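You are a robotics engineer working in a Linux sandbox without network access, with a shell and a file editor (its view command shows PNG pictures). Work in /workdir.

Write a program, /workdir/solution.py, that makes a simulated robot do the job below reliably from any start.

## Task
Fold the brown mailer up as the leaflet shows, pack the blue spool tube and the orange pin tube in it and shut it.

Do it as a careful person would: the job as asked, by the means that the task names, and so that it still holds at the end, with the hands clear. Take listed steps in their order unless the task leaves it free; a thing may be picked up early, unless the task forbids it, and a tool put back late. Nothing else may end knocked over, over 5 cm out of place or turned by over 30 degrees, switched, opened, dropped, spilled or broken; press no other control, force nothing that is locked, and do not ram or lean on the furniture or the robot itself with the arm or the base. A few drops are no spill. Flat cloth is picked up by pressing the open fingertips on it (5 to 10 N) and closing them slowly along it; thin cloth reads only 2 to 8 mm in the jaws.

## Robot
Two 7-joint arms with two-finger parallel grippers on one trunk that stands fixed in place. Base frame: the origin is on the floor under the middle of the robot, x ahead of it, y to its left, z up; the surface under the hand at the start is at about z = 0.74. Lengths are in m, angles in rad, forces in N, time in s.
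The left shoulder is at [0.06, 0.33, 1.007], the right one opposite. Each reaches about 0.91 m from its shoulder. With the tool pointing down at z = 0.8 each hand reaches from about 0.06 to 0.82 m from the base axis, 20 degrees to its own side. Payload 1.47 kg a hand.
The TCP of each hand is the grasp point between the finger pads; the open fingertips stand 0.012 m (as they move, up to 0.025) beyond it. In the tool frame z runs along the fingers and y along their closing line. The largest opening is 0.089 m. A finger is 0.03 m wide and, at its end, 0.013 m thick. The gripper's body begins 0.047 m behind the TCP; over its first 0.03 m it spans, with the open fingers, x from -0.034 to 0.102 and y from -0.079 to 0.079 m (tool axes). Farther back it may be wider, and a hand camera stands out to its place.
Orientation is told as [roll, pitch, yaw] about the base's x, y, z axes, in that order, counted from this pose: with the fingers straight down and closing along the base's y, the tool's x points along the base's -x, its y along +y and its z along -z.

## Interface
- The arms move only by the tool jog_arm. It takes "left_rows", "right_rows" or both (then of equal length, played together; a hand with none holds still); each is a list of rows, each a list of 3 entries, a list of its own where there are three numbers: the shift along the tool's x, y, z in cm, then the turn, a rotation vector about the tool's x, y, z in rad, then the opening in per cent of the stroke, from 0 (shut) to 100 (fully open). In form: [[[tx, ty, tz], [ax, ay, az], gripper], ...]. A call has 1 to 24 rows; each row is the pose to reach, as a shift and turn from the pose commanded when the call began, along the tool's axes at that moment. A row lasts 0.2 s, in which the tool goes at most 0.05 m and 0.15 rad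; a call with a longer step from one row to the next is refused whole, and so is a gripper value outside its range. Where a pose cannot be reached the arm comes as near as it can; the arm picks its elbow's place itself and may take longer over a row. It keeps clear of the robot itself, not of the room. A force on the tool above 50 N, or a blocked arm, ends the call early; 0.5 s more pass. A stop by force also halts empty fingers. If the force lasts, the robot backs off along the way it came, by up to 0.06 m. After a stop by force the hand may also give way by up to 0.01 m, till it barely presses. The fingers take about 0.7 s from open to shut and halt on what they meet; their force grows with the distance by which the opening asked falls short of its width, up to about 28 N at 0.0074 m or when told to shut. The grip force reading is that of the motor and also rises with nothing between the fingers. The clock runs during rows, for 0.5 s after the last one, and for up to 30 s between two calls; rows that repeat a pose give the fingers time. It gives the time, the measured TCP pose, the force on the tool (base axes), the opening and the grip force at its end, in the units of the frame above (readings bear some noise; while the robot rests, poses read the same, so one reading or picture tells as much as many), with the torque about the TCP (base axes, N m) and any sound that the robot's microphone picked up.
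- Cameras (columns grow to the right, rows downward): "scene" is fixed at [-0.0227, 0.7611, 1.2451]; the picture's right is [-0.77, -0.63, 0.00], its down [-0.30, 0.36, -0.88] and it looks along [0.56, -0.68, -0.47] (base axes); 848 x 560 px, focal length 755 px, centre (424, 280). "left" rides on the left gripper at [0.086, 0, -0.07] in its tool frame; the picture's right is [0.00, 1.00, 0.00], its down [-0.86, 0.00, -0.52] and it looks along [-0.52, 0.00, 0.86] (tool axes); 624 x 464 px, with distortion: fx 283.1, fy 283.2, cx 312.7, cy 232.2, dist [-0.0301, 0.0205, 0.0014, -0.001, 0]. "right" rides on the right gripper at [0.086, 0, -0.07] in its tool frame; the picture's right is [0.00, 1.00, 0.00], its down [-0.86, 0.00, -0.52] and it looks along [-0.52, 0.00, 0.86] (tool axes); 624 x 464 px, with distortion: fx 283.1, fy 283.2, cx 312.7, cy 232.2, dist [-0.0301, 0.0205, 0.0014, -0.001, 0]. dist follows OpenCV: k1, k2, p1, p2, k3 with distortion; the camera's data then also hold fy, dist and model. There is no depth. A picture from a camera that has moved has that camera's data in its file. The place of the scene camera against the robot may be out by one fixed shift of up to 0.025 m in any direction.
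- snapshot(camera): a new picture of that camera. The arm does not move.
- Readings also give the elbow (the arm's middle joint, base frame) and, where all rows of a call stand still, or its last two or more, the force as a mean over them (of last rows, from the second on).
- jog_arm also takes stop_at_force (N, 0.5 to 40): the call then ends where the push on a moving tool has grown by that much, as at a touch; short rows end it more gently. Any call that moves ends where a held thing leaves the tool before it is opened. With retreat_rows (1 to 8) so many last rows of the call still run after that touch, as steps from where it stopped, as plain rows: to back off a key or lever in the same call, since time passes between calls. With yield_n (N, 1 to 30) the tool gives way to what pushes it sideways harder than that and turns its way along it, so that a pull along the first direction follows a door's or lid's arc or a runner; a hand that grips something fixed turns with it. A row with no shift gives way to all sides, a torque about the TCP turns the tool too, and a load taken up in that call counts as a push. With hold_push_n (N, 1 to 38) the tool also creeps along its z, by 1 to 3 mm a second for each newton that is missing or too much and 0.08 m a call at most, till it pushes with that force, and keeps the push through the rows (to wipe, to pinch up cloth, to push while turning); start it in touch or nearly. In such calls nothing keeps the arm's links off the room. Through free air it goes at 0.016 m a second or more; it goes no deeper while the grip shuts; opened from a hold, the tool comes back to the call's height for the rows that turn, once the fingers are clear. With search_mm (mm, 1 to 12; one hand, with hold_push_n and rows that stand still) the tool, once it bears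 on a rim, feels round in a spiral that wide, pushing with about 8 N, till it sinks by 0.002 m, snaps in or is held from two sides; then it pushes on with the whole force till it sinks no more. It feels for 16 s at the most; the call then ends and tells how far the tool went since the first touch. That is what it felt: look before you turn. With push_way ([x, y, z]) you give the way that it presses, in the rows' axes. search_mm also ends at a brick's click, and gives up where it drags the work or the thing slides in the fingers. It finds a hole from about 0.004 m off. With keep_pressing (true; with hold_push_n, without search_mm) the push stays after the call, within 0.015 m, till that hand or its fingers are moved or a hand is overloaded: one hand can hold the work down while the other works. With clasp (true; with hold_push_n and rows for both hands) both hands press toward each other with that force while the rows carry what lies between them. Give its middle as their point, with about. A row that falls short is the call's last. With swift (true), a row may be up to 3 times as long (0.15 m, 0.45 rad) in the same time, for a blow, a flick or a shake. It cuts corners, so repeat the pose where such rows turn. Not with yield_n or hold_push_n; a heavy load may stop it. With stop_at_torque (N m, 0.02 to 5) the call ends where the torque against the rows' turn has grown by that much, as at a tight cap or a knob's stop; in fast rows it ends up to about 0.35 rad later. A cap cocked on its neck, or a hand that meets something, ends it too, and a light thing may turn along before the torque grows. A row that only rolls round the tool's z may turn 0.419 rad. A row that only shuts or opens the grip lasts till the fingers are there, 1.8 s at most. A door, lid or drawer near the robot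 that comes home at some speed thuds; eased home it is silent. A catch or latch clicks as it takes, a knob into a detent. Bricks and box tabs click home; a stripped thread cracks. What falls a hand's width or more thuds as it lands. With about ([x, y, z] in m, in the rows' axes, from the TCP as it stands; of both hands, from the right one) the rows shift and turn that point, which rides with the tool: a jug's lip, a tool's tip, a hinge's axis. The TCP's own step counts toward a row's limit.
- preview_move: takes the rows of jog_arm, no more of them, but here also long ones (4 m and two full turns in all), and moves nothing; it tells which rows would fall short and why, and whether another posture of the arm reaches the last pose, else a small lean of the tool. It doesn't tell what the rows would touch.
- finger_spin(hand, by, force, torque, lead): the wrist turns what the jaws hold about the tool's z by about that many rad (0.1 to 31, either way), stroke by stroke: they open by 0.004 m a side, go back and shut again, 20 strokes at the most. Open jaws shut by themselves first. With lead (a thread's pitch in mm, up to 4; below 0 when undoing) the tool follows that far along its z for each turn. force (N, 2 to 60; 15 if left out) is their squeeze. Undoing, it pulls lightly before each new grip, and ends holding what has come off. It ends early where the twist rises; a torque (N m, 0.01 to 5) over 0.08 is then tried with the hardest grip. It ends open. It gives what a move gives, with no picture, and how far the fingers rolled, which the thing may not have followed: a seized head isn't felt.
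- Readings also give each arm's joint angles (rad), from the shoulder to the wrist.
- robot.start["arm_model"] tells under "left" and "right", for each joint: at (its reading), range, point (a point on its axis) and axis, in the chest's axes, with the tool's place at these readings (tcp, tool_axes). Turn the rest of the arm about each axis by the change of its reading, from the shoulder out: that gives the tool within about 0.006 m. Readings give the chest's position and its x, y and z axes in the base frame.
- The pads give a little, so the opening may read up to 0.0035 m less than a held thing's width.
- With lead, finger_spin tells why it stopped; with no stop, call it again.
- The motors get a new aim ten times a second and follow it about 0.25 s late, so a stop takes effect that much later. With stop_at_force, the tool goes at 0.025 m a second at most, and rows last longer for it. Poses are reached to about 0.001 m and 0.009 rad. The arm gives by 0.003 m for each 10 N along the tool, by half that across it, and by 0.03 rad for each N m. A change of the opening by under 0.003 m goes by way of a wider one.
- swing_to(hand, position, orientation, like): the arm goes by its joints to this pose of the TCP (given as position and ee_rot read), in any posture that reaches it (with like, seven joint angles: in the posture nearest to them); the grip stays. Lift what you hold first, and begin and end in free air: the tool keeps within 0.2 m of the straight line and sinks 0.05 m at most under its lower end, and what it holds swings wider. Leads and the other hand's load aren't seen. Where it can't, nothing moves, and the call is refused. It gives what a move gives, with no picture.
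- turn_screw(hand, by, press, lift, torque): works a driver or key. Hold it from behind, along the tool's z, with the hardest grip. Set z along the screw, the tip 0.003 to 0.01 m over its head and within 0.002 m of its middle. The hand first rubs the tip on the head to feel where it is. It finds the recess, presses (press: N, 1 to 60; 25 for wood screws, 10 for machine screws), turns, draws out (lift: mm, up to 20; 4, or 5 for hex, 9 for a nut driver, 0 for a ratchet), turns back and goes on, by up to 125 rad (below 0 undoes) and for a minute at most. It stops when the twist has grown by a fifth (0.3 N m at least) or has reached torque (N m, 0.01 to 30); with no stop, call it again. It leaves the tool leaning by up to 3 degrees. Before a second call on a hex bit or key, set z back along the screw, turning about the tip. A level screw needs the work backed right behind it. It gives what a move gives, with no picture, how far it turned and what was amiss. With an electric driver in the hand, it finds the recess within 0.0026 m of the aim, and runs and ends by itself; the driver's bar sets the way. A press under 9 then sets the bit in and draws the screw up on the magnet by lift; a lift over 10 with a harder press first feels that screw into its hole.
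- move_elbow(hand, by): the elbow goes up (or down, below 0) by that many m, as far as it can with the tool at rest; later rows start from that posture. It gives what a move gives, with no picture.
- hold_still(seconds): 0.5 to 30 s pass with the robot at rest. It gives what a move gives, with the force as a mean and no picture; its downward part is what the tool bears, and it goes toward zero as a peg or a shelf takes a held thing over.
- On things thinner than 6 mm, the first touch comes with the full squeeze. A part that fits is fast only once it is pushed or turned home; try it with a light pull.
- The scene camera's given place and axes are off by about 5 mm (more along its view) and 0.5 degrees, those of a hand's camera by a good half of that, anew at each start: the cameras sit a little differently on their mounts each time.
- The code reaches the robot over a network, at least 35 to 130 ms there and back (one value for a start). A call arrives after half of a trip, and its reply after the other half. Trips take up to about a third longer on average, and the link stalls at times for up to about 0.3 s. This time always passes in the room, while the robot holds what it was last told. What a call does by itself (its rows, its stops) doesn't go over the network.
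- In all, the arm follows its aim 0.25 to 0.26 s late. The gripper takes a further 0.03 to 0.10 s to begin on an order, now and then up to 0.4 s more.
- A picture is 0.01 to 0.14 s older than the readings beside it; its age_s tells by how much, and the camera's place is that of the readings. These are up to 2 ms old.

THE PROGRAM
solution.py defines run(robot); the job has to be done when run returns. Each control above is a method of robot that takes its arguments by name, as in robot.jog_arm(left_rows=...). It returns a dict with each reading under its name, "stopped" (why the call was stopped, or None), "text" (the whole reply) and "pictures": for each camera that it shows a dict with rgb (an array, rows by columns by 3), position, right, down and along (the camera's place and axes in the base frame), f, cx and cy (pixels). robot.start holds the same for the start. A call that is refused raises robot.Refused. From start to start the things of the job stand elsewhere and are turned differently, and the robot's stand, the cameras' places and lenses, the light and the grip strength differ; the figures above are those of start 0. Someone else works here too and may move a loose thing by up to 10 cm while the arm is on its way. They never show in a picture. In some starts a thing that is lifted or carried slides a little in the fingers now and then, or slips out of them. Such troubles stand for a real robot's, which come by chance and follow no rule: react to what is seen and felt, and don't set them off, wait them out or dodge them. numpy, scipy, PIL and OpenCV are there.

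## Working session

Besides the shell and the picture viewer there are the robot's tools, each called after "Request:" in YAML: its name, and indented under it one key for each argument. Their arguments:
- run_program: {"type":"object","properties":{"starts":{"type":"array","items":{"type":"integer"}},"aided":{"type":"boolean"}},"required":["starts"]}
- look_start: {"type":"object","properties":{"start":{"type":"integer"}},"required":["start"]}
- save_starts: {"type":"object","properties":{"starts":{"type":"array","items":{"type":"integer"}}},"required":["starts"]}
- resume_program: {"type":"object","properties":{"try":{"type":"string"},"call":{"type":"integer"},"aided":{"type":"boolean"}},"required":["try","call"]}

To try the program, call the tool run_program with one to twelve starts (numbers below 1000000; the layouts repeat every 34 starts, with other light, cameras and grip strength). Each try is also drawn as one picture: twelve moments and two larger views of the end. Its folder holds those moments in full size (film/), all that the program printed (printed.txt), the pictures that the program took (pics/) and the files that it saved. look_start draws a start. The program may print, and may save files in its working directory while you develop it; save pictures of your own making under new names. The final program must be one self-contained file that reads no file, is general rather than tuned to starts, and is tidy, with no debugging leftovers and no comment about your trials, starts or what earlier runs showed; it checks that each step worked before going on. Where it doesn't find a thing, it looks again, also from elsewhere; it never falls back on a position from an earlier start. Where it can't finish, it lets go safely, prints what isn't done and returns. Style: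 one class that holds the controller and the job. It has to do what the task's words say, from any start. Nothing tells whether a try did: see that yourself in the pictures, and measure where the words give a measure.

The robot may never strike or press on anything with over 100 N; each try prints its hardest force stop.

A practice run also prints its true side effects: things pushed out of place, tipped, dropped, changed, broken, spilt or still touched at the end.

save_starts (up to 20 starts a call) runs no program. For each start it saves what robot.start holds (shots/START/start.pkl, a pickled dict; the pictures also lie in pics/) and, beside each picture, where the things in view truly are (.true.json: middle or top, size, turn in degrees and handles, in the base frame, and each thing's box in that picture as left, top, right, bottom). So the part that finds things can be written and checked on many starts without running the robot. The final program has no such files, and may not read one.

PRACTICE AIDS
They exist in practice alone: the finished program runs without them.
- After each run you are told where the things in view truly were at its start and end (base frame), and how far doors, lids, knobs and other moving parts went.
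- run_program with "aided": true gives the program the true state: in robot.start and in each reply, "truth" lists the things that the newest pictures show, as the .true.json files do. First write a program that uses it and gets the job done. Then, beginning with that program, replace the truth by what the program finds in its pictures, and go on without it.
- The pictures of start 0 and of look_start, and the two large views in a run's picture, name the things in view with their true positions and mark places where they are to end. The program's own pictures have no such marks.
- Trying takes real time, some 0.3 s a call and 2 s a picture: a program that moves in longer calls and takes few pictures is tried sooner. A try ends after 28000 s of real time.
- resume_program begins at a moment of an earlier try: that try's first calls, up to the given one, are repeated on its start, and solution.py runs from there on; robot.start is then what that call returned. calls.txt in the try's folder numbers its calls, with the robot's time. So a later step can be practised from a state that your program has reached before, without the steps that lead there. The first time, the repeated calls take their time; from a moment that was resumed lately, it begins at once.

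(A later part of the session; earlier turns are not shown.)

```bash
cd /workdir; ls; wc -l src/*
```

```text
__pycache__
a.pkl
avg.npy
b.pkl
build.py
calls.py
core0.py
core1.py
dev.py
dry.py
dry2.py
e1.py
e2.py
e3.py
e4.py
e5.py
e6.py
e7.py
e8.py
e9.py
ed.py
f.sed
flatfit.pkl
geo.py
j.py
kin.py
lg.sh
mk.py
mk2.py
mont.py
opt.py
pics
rect.py
rp.py
runs
shots
sl.sh
solution.py
src
src_044
src_049
start0
steps.py
steps_v1.py
t1.py
t10.py
t11.py
t12.py
t13.py
t14.py
t15.py
t16.py
t17.py
t18.py
t19.py
t2.py
t20.py
t21.py
t3.py
t4.py
t5.py
t6.py
t7.py
t8.py
t9.py
tr.py
view
vt.py
x1.py
x2.py
x3.py
x4.py
x5.py
  236 src/a_head.py
   85 src/b_model.py
  186 src/c2_ctl.py
  201 src/c_pics.py
  144 src/d_vis.py
  362 src/e_lay.py
  436 src/f_fold.py
 1650 total
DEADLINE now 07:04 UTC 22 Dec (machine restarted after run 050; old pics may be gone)
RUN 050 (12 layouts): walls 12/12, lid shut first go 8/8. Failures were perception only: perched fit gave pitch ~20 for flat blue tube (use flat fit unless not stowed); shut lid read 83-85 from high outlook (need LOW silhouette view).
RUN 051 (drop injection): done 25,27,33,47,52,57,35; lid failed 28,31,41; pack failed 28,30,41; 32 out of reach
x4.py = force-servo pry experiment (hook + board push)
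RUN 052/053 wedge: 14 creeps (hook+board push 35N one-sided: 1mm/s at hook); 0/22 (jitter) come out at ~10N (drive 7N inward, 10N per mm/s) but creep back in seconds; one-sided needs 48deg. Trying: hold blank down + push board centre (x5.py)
```

```bash
cd /workdir; cat src/a_head* src/b_model* src/c_pics*
```

```text
"""Fold a roll-end mailer from its flat blank, pack two tubes in it and shut it.

Lengths are in mm and angles in degrees. The room frame has X to the robot's right, Y ahead
and Z up from the table top. The mailer frame lies in the middle of the mailer's floor, with
y toward the lid. A hand pose is the vector (tip x, y, z, lean x, lean y, spin, gap): the place
of the finger tips, how the hand leans from upright, the bearing of its camera and its opening.
"""
import re
from types import SimpleNamespace

import cv2
import numpy as np
from scipy.linalg import block_diag
from scipy.optimize import least_squares
from scipy.spatial import ConvexHull
from scipy.spatial.transform import Rotation

HANDS = ("left", "right")
CAMERAS = HANDS + ("scene",)
TO_ROOM = np.array([[0.0, -1, 0], [1, 0, 0], [0, 0, 1]])
TOOL_DOWN = np.diag([-1.0, 1, -1])
TABLE = np.array([0, 0, 0.74])
UP = np.array([0.0, 0, 1])
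OPEN = 88.8
FINGER = 14.2
HALF = 1.5
LID_HINGE = np.array([26, 51.5, 60.6])
MOUNT_SLACK = np.array([[3, 3, 3, 0.3, 0.3, 0.3]] * 2 + [[12, 12, 12, 0.5, 0.5, 0.5]])
CELL = 5
GRID = np.stack(np.meshgrid(np.arange(-850, 850, CELL), np.arange(200, 1050, CELL), [0.0]), -1)[:, :, 0]
TABLE_TINT = (-0.29, -0.19)

TUBE_WIDTH = 26
BLUE = SimpleNamespace(name="blue spool tube", length=110, hand="left", hue=-1, least=1.05)
ORANGE = SimpleNamespace(name="orange pin tube", length=82, hand="right", hue=1, least=0.45)

SHOULDERS = {"left": np.array([0.06, 0.33, 1.007]), "right": np.array([0.06, -0.33, 1.007])}
LINKS = np.array([[0, 0, 0], [0, 0, 0], [0, 0, 0.293], [0.0525, 0, 0], [-0.0775, 0, 0.3425],
                  [0, 0, 0], [-0.076, 0, 0.097]])
FLANGE = 0.1498
JOINT_LOW = np.array([-3.054, -2.024, -3.054, -0.052, -3.054, -1.658, -3.054])
JOINT_HIGH = np.array([3.054, 2.059, 3.054, 3.159, 3.054, 3.106, 3.054])


class Setback(Exception):
    """A step went wrong and may be tried again."""


class Unfinished(Exception):
    """The job cannot go on."""


def vec(*values):
    return np.array(values, float)


def sin(angle):
    return np.sin(np.radians(angle))


def cos(angle):
    return np.cos(np.radians(angle))


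def bearing(v):
    return np.degrees(np.arctan2(v[1], v[0]))


def wrap(angle, period=360):
    return (angle + period / 2) % period - period / 2


def turn_x(angle):
    c, s = cos(angle), sin(angle)
    return np.array([[1, 0, 0], [0, c, -s], [0, s, c]])


def turn_y(angle):
    c, s = cos(angle), sin(angle)
    return np.array([[c, 0, s], [0, 1, 0], [-s, 0, c]])


def turn_z(angle):
    c, s = cos(angle), sin(angle)
    return np.array([[c, -s, 0], [s, c, 0], [0, 0, 1]])


def turn(rotation_vector):
    return Rotation.from_rotvec(rotation_vector, degrees=True).as_matrix()


def to_room(point):
    return TO_ROOM @ (np.asarray(point) - TABLE) * 1000


def corners(xs, ys, zs):
    return np.array([(x, y, z) for x in xs for y in ys for z in zs], float)


# Hand poses

def tip_length(gap):
    """How far the finger tips stand beyond the TCP at this opening."""
    return 55 * np.sqrt(1 - ((gap / 2 - 8.94) / 55) ** 2) - 30.04


def tool_axes(lean, spin):
    return turn((-lean[1], lean[0], 0)) @ turn_z(spin - 180) @ TOOL_DOWN


def pose(point, lean=(0, 0), spin=0, gap=0, contact=(0, 0, 0)):
    """The pose that brings contact (in tool axes, from between the finger tips) to point."""
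    return np.r_[vec(*point) - tool_axes(lean, spin) @ vec(*contact), lean, spin, gap]


def pose_from_axes(tip, axes, gap, near_spin):
    back = -axes[:, 2]
    off = max(np.hypot(back[0], back[1]), 1e-9)
    lean = back[:2] / off * bearing((back[2], off))
    spin = bearing(turn((lean[1], -lean[0], 0)) @ axes[:, 0])
    return np.r_[tip, lean, near_spin + wrap(spin - near_spin), gap]


def touching(point, normal, lean, spin):
    """The pose with the shut finger tips against the plane through point."""
    x, y, z = tool_axes(lean, spin).T @ normal
    depth = FINGER * abs(x) + max(7 * abs(y), 12.7 * abs(y) + 5 * z)
    return pose(vec(*point) + depth * normal, lean, spin)


def tcp(p):
    axes = tool_axes(p[3:5], p[5])
    return p[:3] - axes[:, 2] * tip_length(p[6]), axes


def moved(p, x=0, y=0, z=0):
    return p + vec(x, y, z, 0, 0, 0, 0)


def raised(p, z):
    return moved(p, z=z)


def opened(p, gap):
    return np.r_[p[:6], gap]


def carried(p, origin, yaw):
    """The pose p of a frame that lies at origin and is turned by yaw."""
    axes = turn_z(yaw)
    return np.r_[np.r_[origin, 0] + axes @ p[:3], axes[:2, :2] @ p[3:5], p[5] + yaw, p[6]]


def mirrored(p):
    return vec(-p[0], p[1], p[2], -p[3], p[4], 180 - p[5], p[6])


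def mirrored_in_y(p):
    return vec(p[0], -p[1], p[2], p[3], -p[4], 360 - p[5], p[6])


def hook(hinge, length, angle, depth, bite=0, x=35, lean=27):
    """The narrow side of the fingers under the end of a panel that points at the robot.

    The panel is hinged at y = hinge and stands at angle; the finger tips reach depth past its end.
    """
    axes = turn_x(-angle)
    end = vec(x, hinge, HALF) + axes @ vec(0, bite - length, -HALF)
    way = vec(0, -sin(lean), cos(lean)) if angle < 90 - lean else -axes[:, 1]
    return pose(end - depth * way, (0, -lean), 270, contact=(-FINGER, 0, 0))


def shoulder(hand):
    return to_room(SHOULDERS[hand])[:2]


def reaching_lean(hand, point):
    """Upright where the arm reaches so, else leaning toward its shoulder."""
    way = shoulder(hand) - point[:2]
    distance = np.linalg.norm(way)
    return way / distance * np.clip((distance - 680) / 4.2, 0, 35)


def hand_shapes(p):
    """Convex hulls that cover a hand at pose p, as arrays of corners."""
    place, axes = tcp(p)
    half, tip = p[6] / 2, tip_length(p[6])
    shapes = [corners((-36, 36), (-54, 54), (-47, -150)), corners((-60, -30), (-24, 24), (-78, -127)),
              corners((36, 106), (-16, 16), (-72, -128))]
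    for side in (vec(1, 1, 1), vec(1, -1, 1)):
        shapes.append(corners((-15, 15), (half, half + 13), (tip, tip - 38)) * side)
        shapes.append(np.r_[corners((-15, 15), (half + 2, half + 13), (tip - 14,)),
                            corners((-15, 15), (half + 2, half + 36), (tip - 62,)),
                            corners((-15, 15), (14, 50), (-60,))] * side)
        shapes.append(corners((-8, 8), (50, 88), (-47, -95)) * side)
    return [shape @ axes.T + place for shape in shapes]


def clearance(p, points):
    """How far the points stay from a hand at pose p; below zero where they are inside it."""
    hulls = (ConvexHull(shape).equations for shape in hand_shapes(p))
    return min((points @ planes[:, :3].T + planes[:, 3]).max(1).min() for planes in hulls)


# Arm kinematics, in the robot's own base frame (m, rad)

def forward(hand, joints):
    """The TCP, the tool's axes, and a point on and the direction of each joint's axis."""
    sign = -1 if hand == "left" else 1
    place, axes, points, hinges = SHOULDERS[hand], np.eye(3), [], []
    for index, (link, angle) in enumerate(zip(LINKS, np.degrees(joints))):
        place = place + axes @ link
        points.append(place)
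        hinges.append(axes[:, 1] if index % 2 else axes[:, 2] * sign)
        axes = axes @ (turn_y(angle) if index % 2 else turn_z(sign * angle))
    return place + axes[:, 2] * FLANGE, axes * vec(-1, -1, 1), np.array(points), np.array(hinges)


def posture(hand, p):
    """Joint angles with the elbow upright for a room pose, and by how many mm they miss it."""
    place, axes = tcp(p)
    place, axes = TO_ROOM.T @ place / 1000 + TABLE, TO_ROOM.T @ axes
    sign = 1 if hand == "left" else -1
    way = bearing(TO_ROOM @ (place - SHOULDERS[hand]))
    joints = vec(sign * np.radians(way - 90), 0, 0, 2, 0, 1, sign * np.radians(p[5] - way))
    for _ in range(60):
        tip, tool, points, hinges = forward(hand, joints)
        error = np.r_[place - tip, 0.3 * Rotation.from_matrix(axes @ tool.T).as_rotvec()]
        jacobian = np.r_[np.cross(hinges, tip - points).T, 0.3 * hinges.T]
        inverse = jacobian.T @ np.linalg.inv(jacobian @ jacobian.T + 1e-5 * np.eye(6))
        step = inverse @ error - 0.3 * joints[2] * (np.eye(7) - inverse @ jacobian)[:, 2]
        joints = np.clip(joints + step / max(1, abs(step).max() / 0.3), JOINT_LOW, JOINT_HIGH)
        if abs(step).max() < 2e-4:
            break
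    return joints, 1000 * np.linalg.norm(error)


# The mailer: panels of card, each hinged to its parent along its own x axis

def both_halves(*half):
    return list(half) + [(-x, y) for x, y in half[::-1]]


def mailer_panels():
    """name: (parent, middle of the hinge on the parent, bearing of the hinge, outline)."""
    ear = [(3.3, 0), (3.3, 46), (6, 47.9), (40.5, 47.9), (54.6, 23), (56.4, 0)]
    wing = [(1.5, 0), (3, 8.5), (13.5, 25), (32, 41.7), (45, 49.8), (75.5, 49.8), (93, 0)]
    panels = {
        "floor": (None, (0, 0), 0, both_halves((88.3, -51.5), (88.3, 51.5))),
        "front": ("floor", (0, -51.5), 180, both_halves((85, 0), (85, 58.4), (11, 58.4), (8, 52), (3, 48.4))),
        "back": ("floor", (0, 51.5), 0, both_halves((85, 0), (85, 59.1))),
        "lid": ("back", (0, 59.1), 0, both_halves((77, 0), (77, 99.4))),
        "flap": ("lid", (0, 99.4), 0, both_halves((71.8, 0), (71.6, 33), (66, 45.3), (55, 52.6))),
    }
    for side, k in (("left", -1), ("right", 1)):
        for name, parent, x, outline in (("front ear", "front", -85 * k, ear),
                                         ("back ear", "back", 85 * k, ear), ("wing", "lid", 77 * k, wing)):
            sign = -np.sign(x)
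            panels[f"{side} {name}"] = (parent, (x, 0), 90 * sign, [(a * sign, b) for a, b in outline])
        panels[f"{side} outer"] = ("floor", (88.3 * k, 0), -90 * k, both_halves((52.8, 0), (52.8, 59)))
        panels[f"{side} top"] = (f"{side} outer", (0, 59), 0, both_halves((48.6, 0), (48.6, 6.7)))
        panels[f"{side} inner"] = (f"{side} top", (0, 6.7), 0, both_halves((48.4, 0), (45.6, 57.6), (10, 57.6), (7, 60.2)))
    return panels


def mailer_model():
    """The panels as masks, with points along their edges and over their faces."""
    panels = mailer_panels()
    names = list(panels)
    masks = np.zeros((len(names), 400, 400), np.uint8)
    carries = np.eye(len(names), dtype=bool)
    edges, faces = [], []
    for index, (parent, _, _, outline) in enumerate(panels.values()):
        outline = np.array(outline, np.float32)
        if cv2.contourArea(outline, True) < 0:
            outline = outline[::-1]
        cv2.fillPoly(masks[index], [np.round((outline + (100, 80)) * 32).astype(np.int32)], 1, shift=4)
        if parent:
            carries[index] |= carries[names.index(parent)]
        for a, b in zip(outline, np.roll(outline, -1, 0)):
            length = np.linalg.norm(b - a)
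            count = round(length / 6)
            edges += [(index, *(a + (b - a) * (i + 0.5) / count), *((b - a) / length)) for i in range(count)]
        faces += [(index, x, y) for x in range(-77, 78, 22) for y in range(-35, 100, 22)
                  if cv2.pointPolygonTest(outline, (x, y), True) > 4]
    edges, faces = np.array(edges), np.array(faces)
    return SimpleNamespace(panels=panels, names=names, masks=masks, carries=carries,
                           edge_panel=edges[:, 0].astype(int), edge=edges[:, 1:3], edge_way=edges[:, 3:],
                           face_panel=faces[:, 0].astype(int), face=faces[:, 1:])


MODEL = mailer_model()


def panel_frames(state):
    """Origins and axes of all panels. A state is X, Y, yaw and the fold of each further panel."""
    origins, axes = [vec(state[0], state[1], HALF)], [turn_z(state[2])]
    for (parent, hinge, way, _), fold in zip(list(MODEL.panels.values())[1:], state[3:]):
        index = MODEL.names.index(parent)
        origins.append(origins[index] + axes[index][:, :2] @ hinge)
        axes.append(axes[index] @ turn_z(way) @ turn_x(fold))
    return np.array(origins), np.array(axes)


def on_panels(frames, panel, points):
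    return frames[0][panel] + np.einsum("nij,nj->ni", frames[1][panel][:, :, :2], points)


def first_card(frames, eye, points):
    """Where the rays from eye to points first meet card, as a share of their length."""
    origins, axes = frames
    start = np.einsum("pji,pj->pi", axes, eye - origins)[:, None]
    way = (points - eye) @ axes
    first = np.full(len(points), np.inf)
    for face in (-HALF, HALF):
        share = (face - start[..., 2]) / (way[..., 2] + 1e-9)
        cell = np.clip((start[..., :2] + share[..., None] * way[..., :2] + (100, 80)) * 2 + 0.5, 0, 399).astype(int)
        met = MODEL.masks[np.arange(len(axes))[:, None], cell[..., 1], cell[..., 0]] & (share > 0)
        first = np.minimum(first, np.where(met, share, np.inf).min(0))
    return first


# Pictures

def project(view, points):
    """Pixels and depths of room points."""
    local = (points - view.eye) @ view.axes
    depth = np.maximum(local[..., 2], 5)
    return local[..., :2] / depth[..., None] * view.focal + view.centre, depth


def shadow(view, shape):
    """The outline in a view of the part of a convex shape that lies before the camera, or None."""
    depth = (shape - view.eye) @ view.axes[:, 2] - 12
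    front, behind = shape[depth > 0], shape[depth <= 0]
    if not len(front):
        return None
    share = depth[depth > 0, None] / (depth[depth > 0, None] - depth[depth <= 0])
    cuts = front[:, None] + share[..., None] * (behind - front[:, None])
    return cv2.convexHull(project(view, np.r_[front, cuts.reshape(-1, 3)])[0].astype(np.int32))


def sample(image, pixels):
    """Values of an image at pixels; zero outside it."""
    flat = pixels.reshape(-1, 2).astype(np.float32)
    rows = np.resize(flat, (len(flat) // 1000 + 1, 1000, 2))
    return cv2.remap(image, rows, None, cv2.INTER_LINEAR).ravel()[:len(flat)].reshape(pixels.shape[:-1])


def ramp(values, low, high):
    return np.clip((values - low) / (high - low), 0, 1)


def tints(rgb):
    """Log ratios of red to green and green to blue, which shade does not change, and brightness."""
    light = np.log(cv2.GaussianBlur(rgb.astype(np.float32), (0, 0), 0.6) + 1)
    return light[..., 0] - light[..., 1], light[..., 1] - light[..., 2], light.mean(2)


def card_tint(rgb):
    """The card's tints in a picture, from the pair of peaks that card and table make."""
    red, yellow, _ = tints(rgb)
    counts = np.histogram2d(red.ravel(), yellow.ravel(), 100, ((-0.4, 0.6), (-0.2, 0.8)))[0]
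    counts = cv2.GaussianBlur(counts, (0, 0), 1.2)
    pairs = counts[42:72, 34:70] * counts[13:43, 14:50]
    i, j = np.unravel_index(pairs.argmax(), pairs.shape)
    return 0.025 + i / 100, 0.145 + j / 100


def match_edges(view, frames, reach):
    """Look for the model's edges in a view, within reach of where the frames put them.

    An edge with nothing of the mailer behind it shows as the end of the card's colour. In front
    of other card it shows as a dark line where its cut faces the camera, and else as a change
    of shade. Gives the edges that can be seen, the picture's normal to each, how far along it
    the match lies and how good that is.
    """
    panel = MODEL.edge_panel
    points = on_panels(frames, panel, MODEL.edge)
    axes = frames[1][panel]
    way = np.einsum("nij,nj->ni", axes[:, :, :2], MODEL.edge_way)
    outward = np.cross(way, axes[:, :, 2])
    pixels, depth = project(view, points)
    ray = (points - view.eye) / np.linalg.norm(points - view.eye, axis=1)[:, None]
    across = np.cross(way, ray)
    sideways = np.linalg.norm(across, axis=1)
    across *= (np.sign((across * outward).sum(1) + 1e-9) / (sideways + 1e-9))[:, None]
    rim = points + across * HALF * abs((across * axes[:, :, 2]).sum(1))[:, None]
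    grain = depth / view.focal[0]
    behind = [depth * (first_card(frames, view.eye, rim + across * beyond) - 1)
              for beyond in (0.8, 1.5 + 2.5 * grain[:, None])]
    outline = np.isinf(np.minimum(*behind))
    facing = -(outward * ray).sum(1) > 0.35
    clear = first_card(frames, view.eye, points + 0.6 * outward) > 1
    cut = facing & clear & np.isfinite(behind[1]) & (MODEL.edge[:, 1] > 1) & (grain < 0.9)
    shaded = ~outline & ~cut & (np.minimum(*behind) > 6)
    points = np.where(cut[:, None], points, rim)
    pixels = project(view, points)[0]
    tangent = project(view, points + way)[0] - pixels
    normal = tangent[:, ::-1] * (1, -1) / (np.linalg.norm(tangent, axis=1)[:, None] + 1e-9)
    normal *= np.sign(((project(view, points + across)[0] - pixels) * normal).sum(1))[:, None]
    keep = (outline | cut | shaded) & (sideways > 0.25) & (depth > 40) & (sample(view.free, pixels) > 0.99)
    points, pixels, normal, tangent, grain, outline, shaded, panel = (
        a[keep] for a in (points, pixels, normal, tangent, grain, outline, shaded, panel))

    pitch = np.maximum(reach / grain / 10, 0.5)
    steps = np.arange(-16, 17)
    line = pixels[:, None] + normal[:, None] * (pitch[:, None] * steps)[..., None]
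    band = line + tangent[:, None] * vec(-2, -1, 0, 1, 2)[:, None, None, None]
    card, light, dark = (sample(image, band).mean(0) for image in (view.card, view.light, view.dark))
    free = sample(view.free, line) > 0.99
    step, shade = (sum(w * (np.roll(a, i, 1) - np.roll(a, -i, 1)) for i, w in enumerate((0.3, 0.3, 0.25, 0.15), 1))
                   for a in (card, light))
    ridge = (np.roll(dark, 1, 1) + 2 * dark + np.roll(dark, -1, 1)) / 4
    response = np.select([outline[:, None], shaded[:, None]], [step, abs(shade) / (abs(shade) + 0.2)], ridge)
    response *= np.roll(free, 4, 1) & np.roll(free, -4, 1)
    best = (response * (1 - (steps / 20) ** 2))[:, 6:27].argmax(1) + 6
    around = np.take_along_axis(response, best[:, None] + np.arange(-2, 3), 1)
    quality = around[:, 2]
    peak = np.maximum(around - 0.5 * quality[:, None], 0) + 1e-6
    offset = (steps[best] + peak @ np.arange(-2, 3) / peak.sum(1)) * pitch
    return SimpleNamespace(points=points, panel=panel, normal=normal, offset=offset, quality=quality,
                           grain=grain, outline=outline, shaded=shaded, pixels=pixels)


def edge_slopes(view, frames, match):
    """How far each matched edge moves in the picture with the mailer's state and the cameras' mounts."""
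    local = (match.points - view.eye) @ view.axes
    pull = match.normal * view.focal / local[:, 2:]
    pull = np.c_[pull, -(pull * local[:, :2]).sum(1) / local[:, 2]]
    force = pull @ view.axes.T
    hinges = np.r_[[UP], frames[1][1:, :, 0]]
    torque = (np.cross(match.points[:, None] - frames[0], force[:, None]) * hinges).sum(2)
    mounts = np.zeros((len(pull), *MOUNT_SLACK.shape))
    mounts[:, CAMERAS.index(view.camera)] = np.c_[-pull, np.radians(np.cross(pull, local))]
    return np.c_[force[:, :2], np.radians(torque) * MODEL.carries[match.panel],
                 mounts.reshape(len(pull), MOUNT_SLACK.size)]


def tube_points(tube, place):
    """Five cross sections of a tube. Its place is X, Y, bearing, height of its lowest point and slope."""
    side = vec(-0.5, 0.5) * TUBE_WIDTH
    box = corners(np.linspace(-0.5, 0.5, 5) * tube.length, side, side) @ (turn_z(place[2]) @ turn_y(place[4])).T
    return box + (place[0], place[1], place[3] - box[:, 2].min())


def tube_blobs(view, tube):
    """Patches of a tube's colour in a view: their size against its own, place and outline."""
    mask = (tube.hue * (view.red + view.yellow) > tube.least) & (view.light > 3) & (view.free > 0)
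    mask = cv2.morphologyEx(mask.astype(np.uint8), cv2.MORPH_CLOSE, np.ones((5, 5), np.uint8))
    blobs = []
    for contour in cv2.findContours(mask, cv2.RETR_EXTERNAL, cv2.CHAIN_APPROX_SIMPLE)[0]:
        hull = cv2.convexHull(contour)[:, 0].astype(np.float32)
        ray = view.axes @ np.r_[(vec(*cv2.minAreaRect(hull)[0]) - view.centre) / view.focal, 1]
        depth = (TUBE_WIDTH / 2 - view.eye[2]) / min(ray[2], -1e-3)
        size = cv2.contourArea(hull) * (depth / view.focal[0]) ** 2 / (tube.length * TUBE_WIDTH)
        if 0.15 < size < 3.5 and cv2.contourArea(hull) > 60:
            blobs.append(SimpleNamespace(view=view, hull=hull, size=size, place=(view.eye + depth * ray)[:2]))
    return blobs


def fit_tube(tube, blobs, frames, perched):
    """The place of a tube from how far its patches extend in each direction, and the misfit.

    The tube lies flat on the table, unless it may be perched in or on the mailer.
    """
    angles = np.arange(0, 360, 15)
    ways = np.c_[cos(angles), sin(angles)]

    def misfit(values):
        place = np.r_[values, 0, 0][:5]
        points = tube_points(tube, place)
        errors = [[min(place[3], 0), place[3] / 8, place[4] / 12]]
        for blob in blobs:
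            view = blob.view
            pixels, depth = project(view, points)
            grain = depth.mean() / view.focal[0]
            error = pixels @ ways.T - 0.5 - 1 / grain - (blob.hull @ ways.T).max(0)
            seen = (sample(view.free, pixels) > 0.99) & (first_card(frames, view.eye, points) > 0.97)
            errors.append(np.where(seen[:, None], error, np.minimum(error, 0)).max(0) / (1 + 0.5 / grain))
        return np.concatenate(errors)

    def best_of(starts):
        return min((least_squares(misfit, start, loss="soft_l1", max_nfev=25) for start in starts),
                   key=lambda result: result.cost)

    middle = np.mean([blob.place for blob in blobs], 0)
    best = best_of(np.r_[middle, yaw] for yaw in range(0, 180, 45))
    if perched:
        best = best_of(np.r_[best.x, height, slope] for height, slope in ((3, 0), (29, 0), (3, 45), (3, -45)))
    return np.r_[best.x, 0, 0][:5], np.median(abs(best.fun))


# The table, as maps over GRID

def footprint(*outlines):
    cells = np.zeros(GRID.shape[:2], np.uint8)
    for outline in outlines:
        points = np.round((outline[:, :2] - GRID[0, 0, :2]) / CELL).astype(np.int32)
        cv2.fillConvexPoly(cells, cv2.convexHull(points), 1)
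    return cells


def mailer_footprint(state):
    origins, axes = panel_frames(state)
    return footprint(*(origin + np.array(panel[3]) @ frame[:, :2].T
                       for origin, frame, panel in zip(origins, axes, MODEL.panels.values())))


def grown(cells, x, y):
    return cv2.dilate(cells, np.ones((2 * round(y / CELL) + 1, 2 * round(x / CELL) + 1), np.uint8))


def cells_showing(views, red, yellow):
    """The cells in which a view shows these tints, counted from the card's."""
    cells = np.zeros(GRID.shape[:2], np.uint8)
    for view in views:
        colour = (abs(view.red - red) < 0.06) & (abs(view.yellow - yellow) < 0.08)
        colour = cv2.medianBlur(colour.astype(np.uint8), 5) * view.free
        cells |= sample(colour, project(view, GRID)[0]) > 0.5
    return cv2.morphologyEx(cells, cv2.MORPH_OPEN, np.ones((5, 5), np.uint8))
```

```bash
cd /workdir; cat src/c2_ctl* src/d_vis*
```

```text
class MailerJob:
    """The controller and the job.

    Steps are written for the mailer's left side, with the left hand working and the right hand
    helping. With side set to "right" they are mirrored and the hands change roles.
    """

    def __init__(self, robot):
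        self.robot = robot
        self.reading = robot.start
        self.aimed = {}
        for hand, sign in zip(HANDS, (1, -1)):
            way = bearing(to_room(self.reading[hand + "_position"])[:2] - shoulder(hand))
            self.aimed[hand] = pose(UP, spin=way + sign * np.degrees(self.reading[hand + "_joint angles"][6]))
            self.aimed[hand] = self.measured(hand)
        self.tint = {}
        self.mounts = np.zeros(MOUNT_SLACK.shape)
        self.mounts_known = np.diag(MOUNT_SLACK.ravel() ** -2)
        self.state = np.zeros(len(MODEL.names) + 2)
        self.side = "left"
        self.holder = None
        self.outlook = pose((-165, 0, 140), (-20, 0), 0)
        self.tubes = {}
        self.edge = self.sides = self.clear = self.home = self.stand = None

    # Moving

    @property
    def worker(self):
        return self.side

    @property
    def helper(self):
        return "right" if self.side == "left" else "left"

    def panel(self, name):
        return MODEL.names.index(name if name in MODEL.names else f"{self.side} {name}")

    def fold(self, name):
        return self.state[self.panel(name) + 2]

    def in_room(self, p):
        return carried(p if self.side == "left" else mirrored(p), self.state[:2], self.state[2])

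    def in_mailer(self, p):
        p = carried(moved(p, -self.state[0], -self.state[1]), (0, 0), -self.state[2])
        return p if self.side == "left" else mirrored(p)

    def gap(self, hand):
        return min(OPEN, 1000 * self.reading[hand + "_finger_gap"])

    def force(self, hand):
        return TO_ROOM @ self.reading[hand + "_wrist_force"]

    def measured(self, hand):
        axes = TO_ROOM @ Rotation.from_euler("xyz", self.reading[hand + "_ee_rot"]).as_matrix() @ TOOL_DOWN
        tip = to_room(self.reading[hand + "_position"]) + axes[:, 2] * tip_length(self.gap(hand))
        return pose_from_axes(tip, axes, self.gap(hand), self.aimed[hand][5])

    def resume(self):
        """After a stop the hands are aimed at where they stand."""
        for hand in HANDS:
            self.aimed[hand] = opened(self.measured(hand), self.aimed[hand][6])

    def jog(self, ways, speed=40, turn_rate=7.5, hold=0, **options):
        """Take hands together through their lists of room poses, by speed mm and turn_rate degrees a row.

        Card that slides off between open fingers stops the robot as a lost load does; then the move
        goes on. A grip that matters is checked by its width afterwards.
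        """
        rows = {hand: [self.aimed[hand]] for hand in ways}
        for index in range(max(map(len, ways.values()))):
            legs = {hand: (rows[hand][-1], way[min(index, len(way) - 1)]) for hand, way in ways.items()}
            count = 1 + int(max(max(np.linalg.norm(tcp(b)[0] - tcp(a)[0]) / speed, np.linalg.norm((b - a)[:3]) / speed,
                                    np.linalg.norm((b - a)[3:6]) / turn_rate, abs(b[6] - a[6]) / 25)
                                for a, b in legs.values()))
            for hand, (a, b) in legs.items():
                rows[hand] += list(np.linspace(a, b, count + 1)[1:])
        rows = {hand: way[1:] + way[-1:] * hold for hand, way in rows.items()}
        for first in range(0, max(map(len, rows.values())), 24):
            orders = {}
            for hand, way in rows.items():
                place, axes = tcp(self.aimed[hand])
                orders[hand + "_rows"] = [[(axes.T @ (tcp(p)[0] - place) / 10).tolist(),
                                           Rotation.from_matrix(axes.T @ tcp(p)[1]).as_rotvec().tolist(),
                                           float(np.clip(100 * p[6] / OPEN, 0, 100))] for p in way[first:first + 24]]
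            self.reading = self.robot.jog_arm(**orders, **options)
            self.aimed.update({hand: way[first:first + 24][-1] for hand, way in rows.items()})
            slip = re.search(r"row (\d+).*left the tool", self.reading["stopped"] or "")
            if slip:
                rest = {hand: rows.get(hand, [])[first + int(slip[1]):] or [self.aimed[hand]] for hand in HANDS}
                self.resume()
                return self.jog(rest, speed, turn_rate, **options)
            if self.reading["stopped"] or "out of reach" in self.reading["text"]:
                self.resume()
                raise Setback(self.reading["stopped"] or "out of reach")

    def swing(self, hand, p):
        """Take a hand through free air to a room pose, with its elbow upright."""
        p = opened(p, self.aimed[hand][6])
        if abs(p - self.aimed[hand]).max() < 1.5:
            return
        place, axes = tcp(p)
        try:
            self.reading = self.robot.swing_to(
                hand=hand, position=(TO_ROOM.T @ place / 1000 + TABLE).tolist(), like=posture(hand, p)[0].tolist(),
                orientation=Rotation.from_matrix(TO_ROOM.T @ axes @ TOOL_DOWN).as_euler("xyz").tolist())
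        except self.robot.Refused:
            self.jog({hand: [p]})
            return
        self.aimed[hand] = p
        if self.reading["stopped"]:
            self.resume()
            raise Setback(self.reading["stopped"])

    def move(self, work=None, assist=None, **options):
        """Jog the working and the helping hand through a pose, or a list of poses, in the mailer's frame."""
        self.jog({hand: [self.in_room(p) for p in np.atleast_2d(way)]
                  for hand, way in ((self.worker, work), (self.helper, assist)) if way is not None}, **options)

    def reach(self, work=None, assist=None):
        """Swing the hands to poses in the mailer's frame."""
        for hand, p in ((self.worker, work), (self.helper, assist)):
            if p is not None:
                self.swing(hand, self.in_room(p))

    def pose_of(self, hand):
        return self.in_mailer(self.aimed[hand])

    def wait(self, seconds):
        self.reading = self.robot.hold_still(seconds=seconds)

    def bear_down(self, hand, push):
        """Press down with a hand that is about in touch, and ease off what it pushes sideways."""
        for _ in range(4):
            excess = self.force(hand) - push * UP
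            if np.linalg.norm(excess) < 2.5:
                return
            self.jog({hand: [moved(self.aimed[hand], *0.55 * excess)]}, speed=6, hold=3)
        if self.force(hand)[2] < 0.6 * push:
            raise Setback("the hand does not bear on the card")

    def touch(self, hand, p, force):
        """Lower a hand toward a room pose until it meets something. Gives how far it stays above the pose."""
        try:
            self.jog({hand: [p]}, stop_at_force=force)
        except Setback:
            return self.aimed[hand][2] - p[2]
        return 0

    def back_off(self, *hands):
        """Draw hands back along their fingers and then up, clear of everything."""
        for hand in hands:
            for _ in range(3):
                p = self.aimed[hand]
                loose = opened(p, min(OPEN, self.gap(hand) + 10)) if self.gap(hand) > 2 else p
                back = moved(loose, *(-np.clip(130 - p[2], 30, 70) * tcp(p)[1][:, 2]))
                try:
                    self.jog({hand: [loose, loose, back]}, speed=12)
                    self.jog({hand: [raised(back, max(0, 150 - back[2]))]})
                    break
                except Setback:
                    continue

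    def achieve(self, what, done, step, check, tries=3):
        """Do a step and check on it until it is done. What says why the job ends without it, if it does."""
        for _ in range(tries):
            if done():
                return
            try:
                if self.holder == self.helper and not self.pinching():
                    self.release_front()
                    self.hold_front()
                step()
            except Setback:
                self.back_off(*(hand for hand in HANDS if hand != self.holder))
            check()
        if what and not done():
            raise Unfinished(what)

    def crease(self, name, step, rest, enough, *hands):
        """Do a step until a panel, which it should leave at rest degrees, stays at enough or more."""
        guesses = [{name: angle} for angle in (rest, *range(0, 125, 20))]
        self.achieve(f"the {name} panel does not stay folded", lambda: self.fold(name) >= enough, step,
                     lambda: self.look(*(hands or (self.worker,)), guesses=guesses))

    # Seeing

    def view(self, camera, picture=None):
        """A picture as maps of colours, with the pixels that the robot leaves free."""
        picture = picture or self.robot.snapshot(camera=camera)["pictures"][camera]
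        focal, centre = vec(picture["f"], picture.get("fy", picture["f"])), vec(picture["cx"], picture["cy"])
        lens = np.array([[focal[0], 0, centre[0]], [0, focal[1], centre[1]], [0, 0, 1]])
        rgb = cv2.undistort(np.ascontiguousarray(picture["rgb"]), lens, vec(*picture.get("dist", [0] * 5)))
        tint = self.tint.setdefault(camera, card_tint(rgb))
        red, yellow, light = tints(rgb)
        red, yellow = red - tint[0], yellow - tint[1]
        axes = TO_ROOM @ np.array([picture[key] for key in ("right", "down", "along")]).T
        view = SimpleNamespace(camera=camera, focal=focal, centre=centre, red=red, yellow=yellow, light=light,
                               mount=(to_room(picture["position"]), Rotation.from_matrix(axes).as_matrix()))
        self.aim(view)
        view.card = ramp(red, -0.24, -0.04) * ramp(red, 0.3, 0.18)
        view.dark = ramp(cv2.morphologyEx(light, cv2.MORPH_BLACKHAT, np.ones((11, 11))), 0.05, 0.5)
        hidden = np.ones(red.shape, np.uint8)
        hidden[3:-3, 3:-3] = 0
        for shape in self.robot_shapes():
            outline = shadow(view, shape)
            if outline is not None:
                cv2.fillConvexPoly(hidden, outline, 1)
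        view.free = 1 - cv2.dilate(hidden, np.ones((7, 7), np.uint8)).astype(np.float32)
        return view

    def aim(self, view):
        """Place a view's camera where it was found to sit on its mount."""
        eye, axes = view.mount
        error = self.mounts[CAMERAS.index(view.camera)]
        view.eye, view.axes = eye + axes @ error[:3], axes @ turn(error[3:])

    def robot_shapes(self):
        ball = np.array([p / np.linalg.norm(p) for p in corners(*[(-1, 0, 1)] * 3) if p.any()])
        shapes = []
        for hand in HANDS:
            shapes += hand_shapes(self.measured(hand))
            tip, tool, joints, _ = forward(hand, self.reading[hand + "_joint angles"])
            chain = [to_room(p) for p in (SHOULDERS[hand] - 0.3 * UP, *joints[1:5], joints[6], tip - 0.15 * tool[:, 2])]
            for a, b, radius in zip(chain, chain[1:], (85, 85, 80, 75, 70, 52)):
                shapes.append(np.r_[a + radius * ball, b + radius * ball])
        return shapes

    def fit(self, views, state, slack, calibrate=False, reaches=(16, 12, 8, 5, 3, 2, 2)):
        """Fit the mailer's state to the views; slack tells how far each part of it may be off.

        Gives the state, a score of the edges found against those missed, and the share of the
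        outline that was found. With calibrate the cameras' mounts are fitted too.
        """
        size = len(state)
        start = np.r_[state, self.mounts.ravel()]
        known = block_diag(np.diag(slack ** -2.0), self.mounts_known + (0 if calibrate else 1e8) * np.eye(self.mounts.size))
        values = start.copy()
        for reach in reaches:
            frames = panel_frames(values[:size])
            matches = [match_edges(view, frames, reach) for view in views]
            rows = np.concatenate([edge_slopes(view, frames, match) for view, match in zip(views, matches)])
            offset, quality, grain, outline, shaded = (np.concatenate([getattr(match, key) for match in matches])
                                                       for key in ("offset", "quality", "grain", "outline", "shaded"))
            weight = np.where(shaded, 0.1, 0.2) * ramp(quality, 0.15, 0.5) / (0.5 + (0.6 / grain) ** 2)
            step = np.zeros(len(values))
            for _ in range(5):
                misfit = (offset - rows @ step) / (0.4 + 0.25 * reach / grain)
                weighted = rows.T * (weight / (1 + misfit ** 2) ** 2)
                normal = weighted @ rows + known
                step = np.linalg.solve(normal, weighted @ offset - known @ (values - start))
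            values += step
            self.mounts = values[size:].reshape(self.mounts.shape).copy()
            for view in views:
                self.aim(view)
        if calibrate:
            self.mounts_known = np.linalg.inv(np.linalg.inv(normal)[size:, size:])
        found = (quality > 0.25) & (abs(offset) < 1.2 + 1.2 / grain)
        return SimpleNamespace(state=values[:size], score=(found - 0.5 + 0.25 * (shaded & ~found)).sum(),
                               share=found[outline].sum() / (outline.sum() + 5))

    def search(self, views, state, spans, steps):
        """The state, shifted and turned within spans, whose panels best cover card in the views."""
        points = on_panels(panel_frames(np.r_[0, 0, 0, state[3:]]), MODEL.face_panel, MODEL.face)
        maps = [cv2.GaussianBlur((view.card - 0.6) * view.free, (0, 0), 2) for view in views]
        best = state[:3]
        for _ in range(2):
            xs, ys, yaws = (b + np.arange(-(a // s), a // s + 1) * s for b, a, s in zip(best, spans, steps))
            places = corners(xs, ys, (0,))
            scores = np.array([sum(sample(image, project(view, places[:, None] + points @ turn_z(yaw).T)[0]).sum(1)
                                   for view, image in zip(views, maps)) for yaw in yaws])
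            i, j = np.unravel_index(scores.argmax(), scores.shape)
            best = np.r_[places[j, :2], yaws[i]]
            spans, steps = vec(*steps) * 1.4, vec(*steps) / 3
        return np.r_[best[:2], wrap(best[2]), state[3:]]

    def track(self, views, guesses=({},), calibrate=False):
        """Update the mailer's state from views. The guesses say how its panels may have been folded."""
        last = self.state.copy()
        bent = abs(last[3:]) > 6
        bent[self.panel("lid") - 1] |= self.fold("back") > 60
        last[3:] *= bent
        slack = np.r_[10, 10, 4, np.where(bent, 5, 1.5)]
        slack[[self.panel(name) + 2 for name in guesses[0]]] = 20

        def variants(state):
            states = np.tile(state, (len(guesses), 1))
            for variant, guess in zip(states, guesses):
                variant[[self.panel(name) + 2 for name in guess]] = list(guess.values())
            return states

        for lost in (False, True):
            fits = [self.fit(views, self.search(views, state, (130, 130, 40), (26, 26, 13)) if lost else state, slack)
                    for state in variants(last)]
            rough = max(fits, key=lambda fit: fit.score).state
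            fits = [self.fit(views, state, slack, reaches=(4, 3, 2, 2)) for state in variants(rough)] + fits
            top = max(fit.score for fit in fits)
            best = next(fit for fit in fits if fit.score > top - 2)
            if best.share > 0.6:
                self.state = (self.fit(views, best.state, slack, True) if calibrate else best).state
                return
        raise Setback("the mailer is not to be seen")

    def look(self, *hands, guesses=({},), calibrate=False):
        """Find the mailer with these hands' cameras, each from its own side, and from higher up if that fails."""
        for height in (0, 70):
            for hand in hands:
                p = raised(self.outlook, height)
                self.swing(hand, carried(p if hand == "left" else mirrored(p), self.state[:2], self.state[2]))
            views = [self.view(camera) for camera in (*hands, "scene")]
            try:
                self.track(views, guesses, calibrate)
                return views
            except Setback as setback:
                trouble = str(setback)
        raise Unfinished(trouble)

    def tube_in(self, views, tube, perched=False):
        """The place of a tube in the views, or None."""
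        blobs = [blob for view in views for blob in tube_blobs(view, tube)
                 if self.sides[0] - 40 < blob.place[0] < self.sides[1] + 40 and self.edge - 60 < blob.place[1] < 1100]
        groups = [[b for b in blobs if np.linalg.norm(b.place - a.place) < 60 + 50 * perched] for a in blobs]
        if not groups:
            return None
        group = max(groups, key=lambda group: sum(min(blob.size, 1) for blob in group))
        largest = {id(blob.view): blob for blob in sorted(group, key=lambda blob: blob.size)}
        place, misfit = fit_tube(tube, list(largest.values()), panel_frames(self.state), perched)
        return place if misfit < 3 + 2 * perched else None
```

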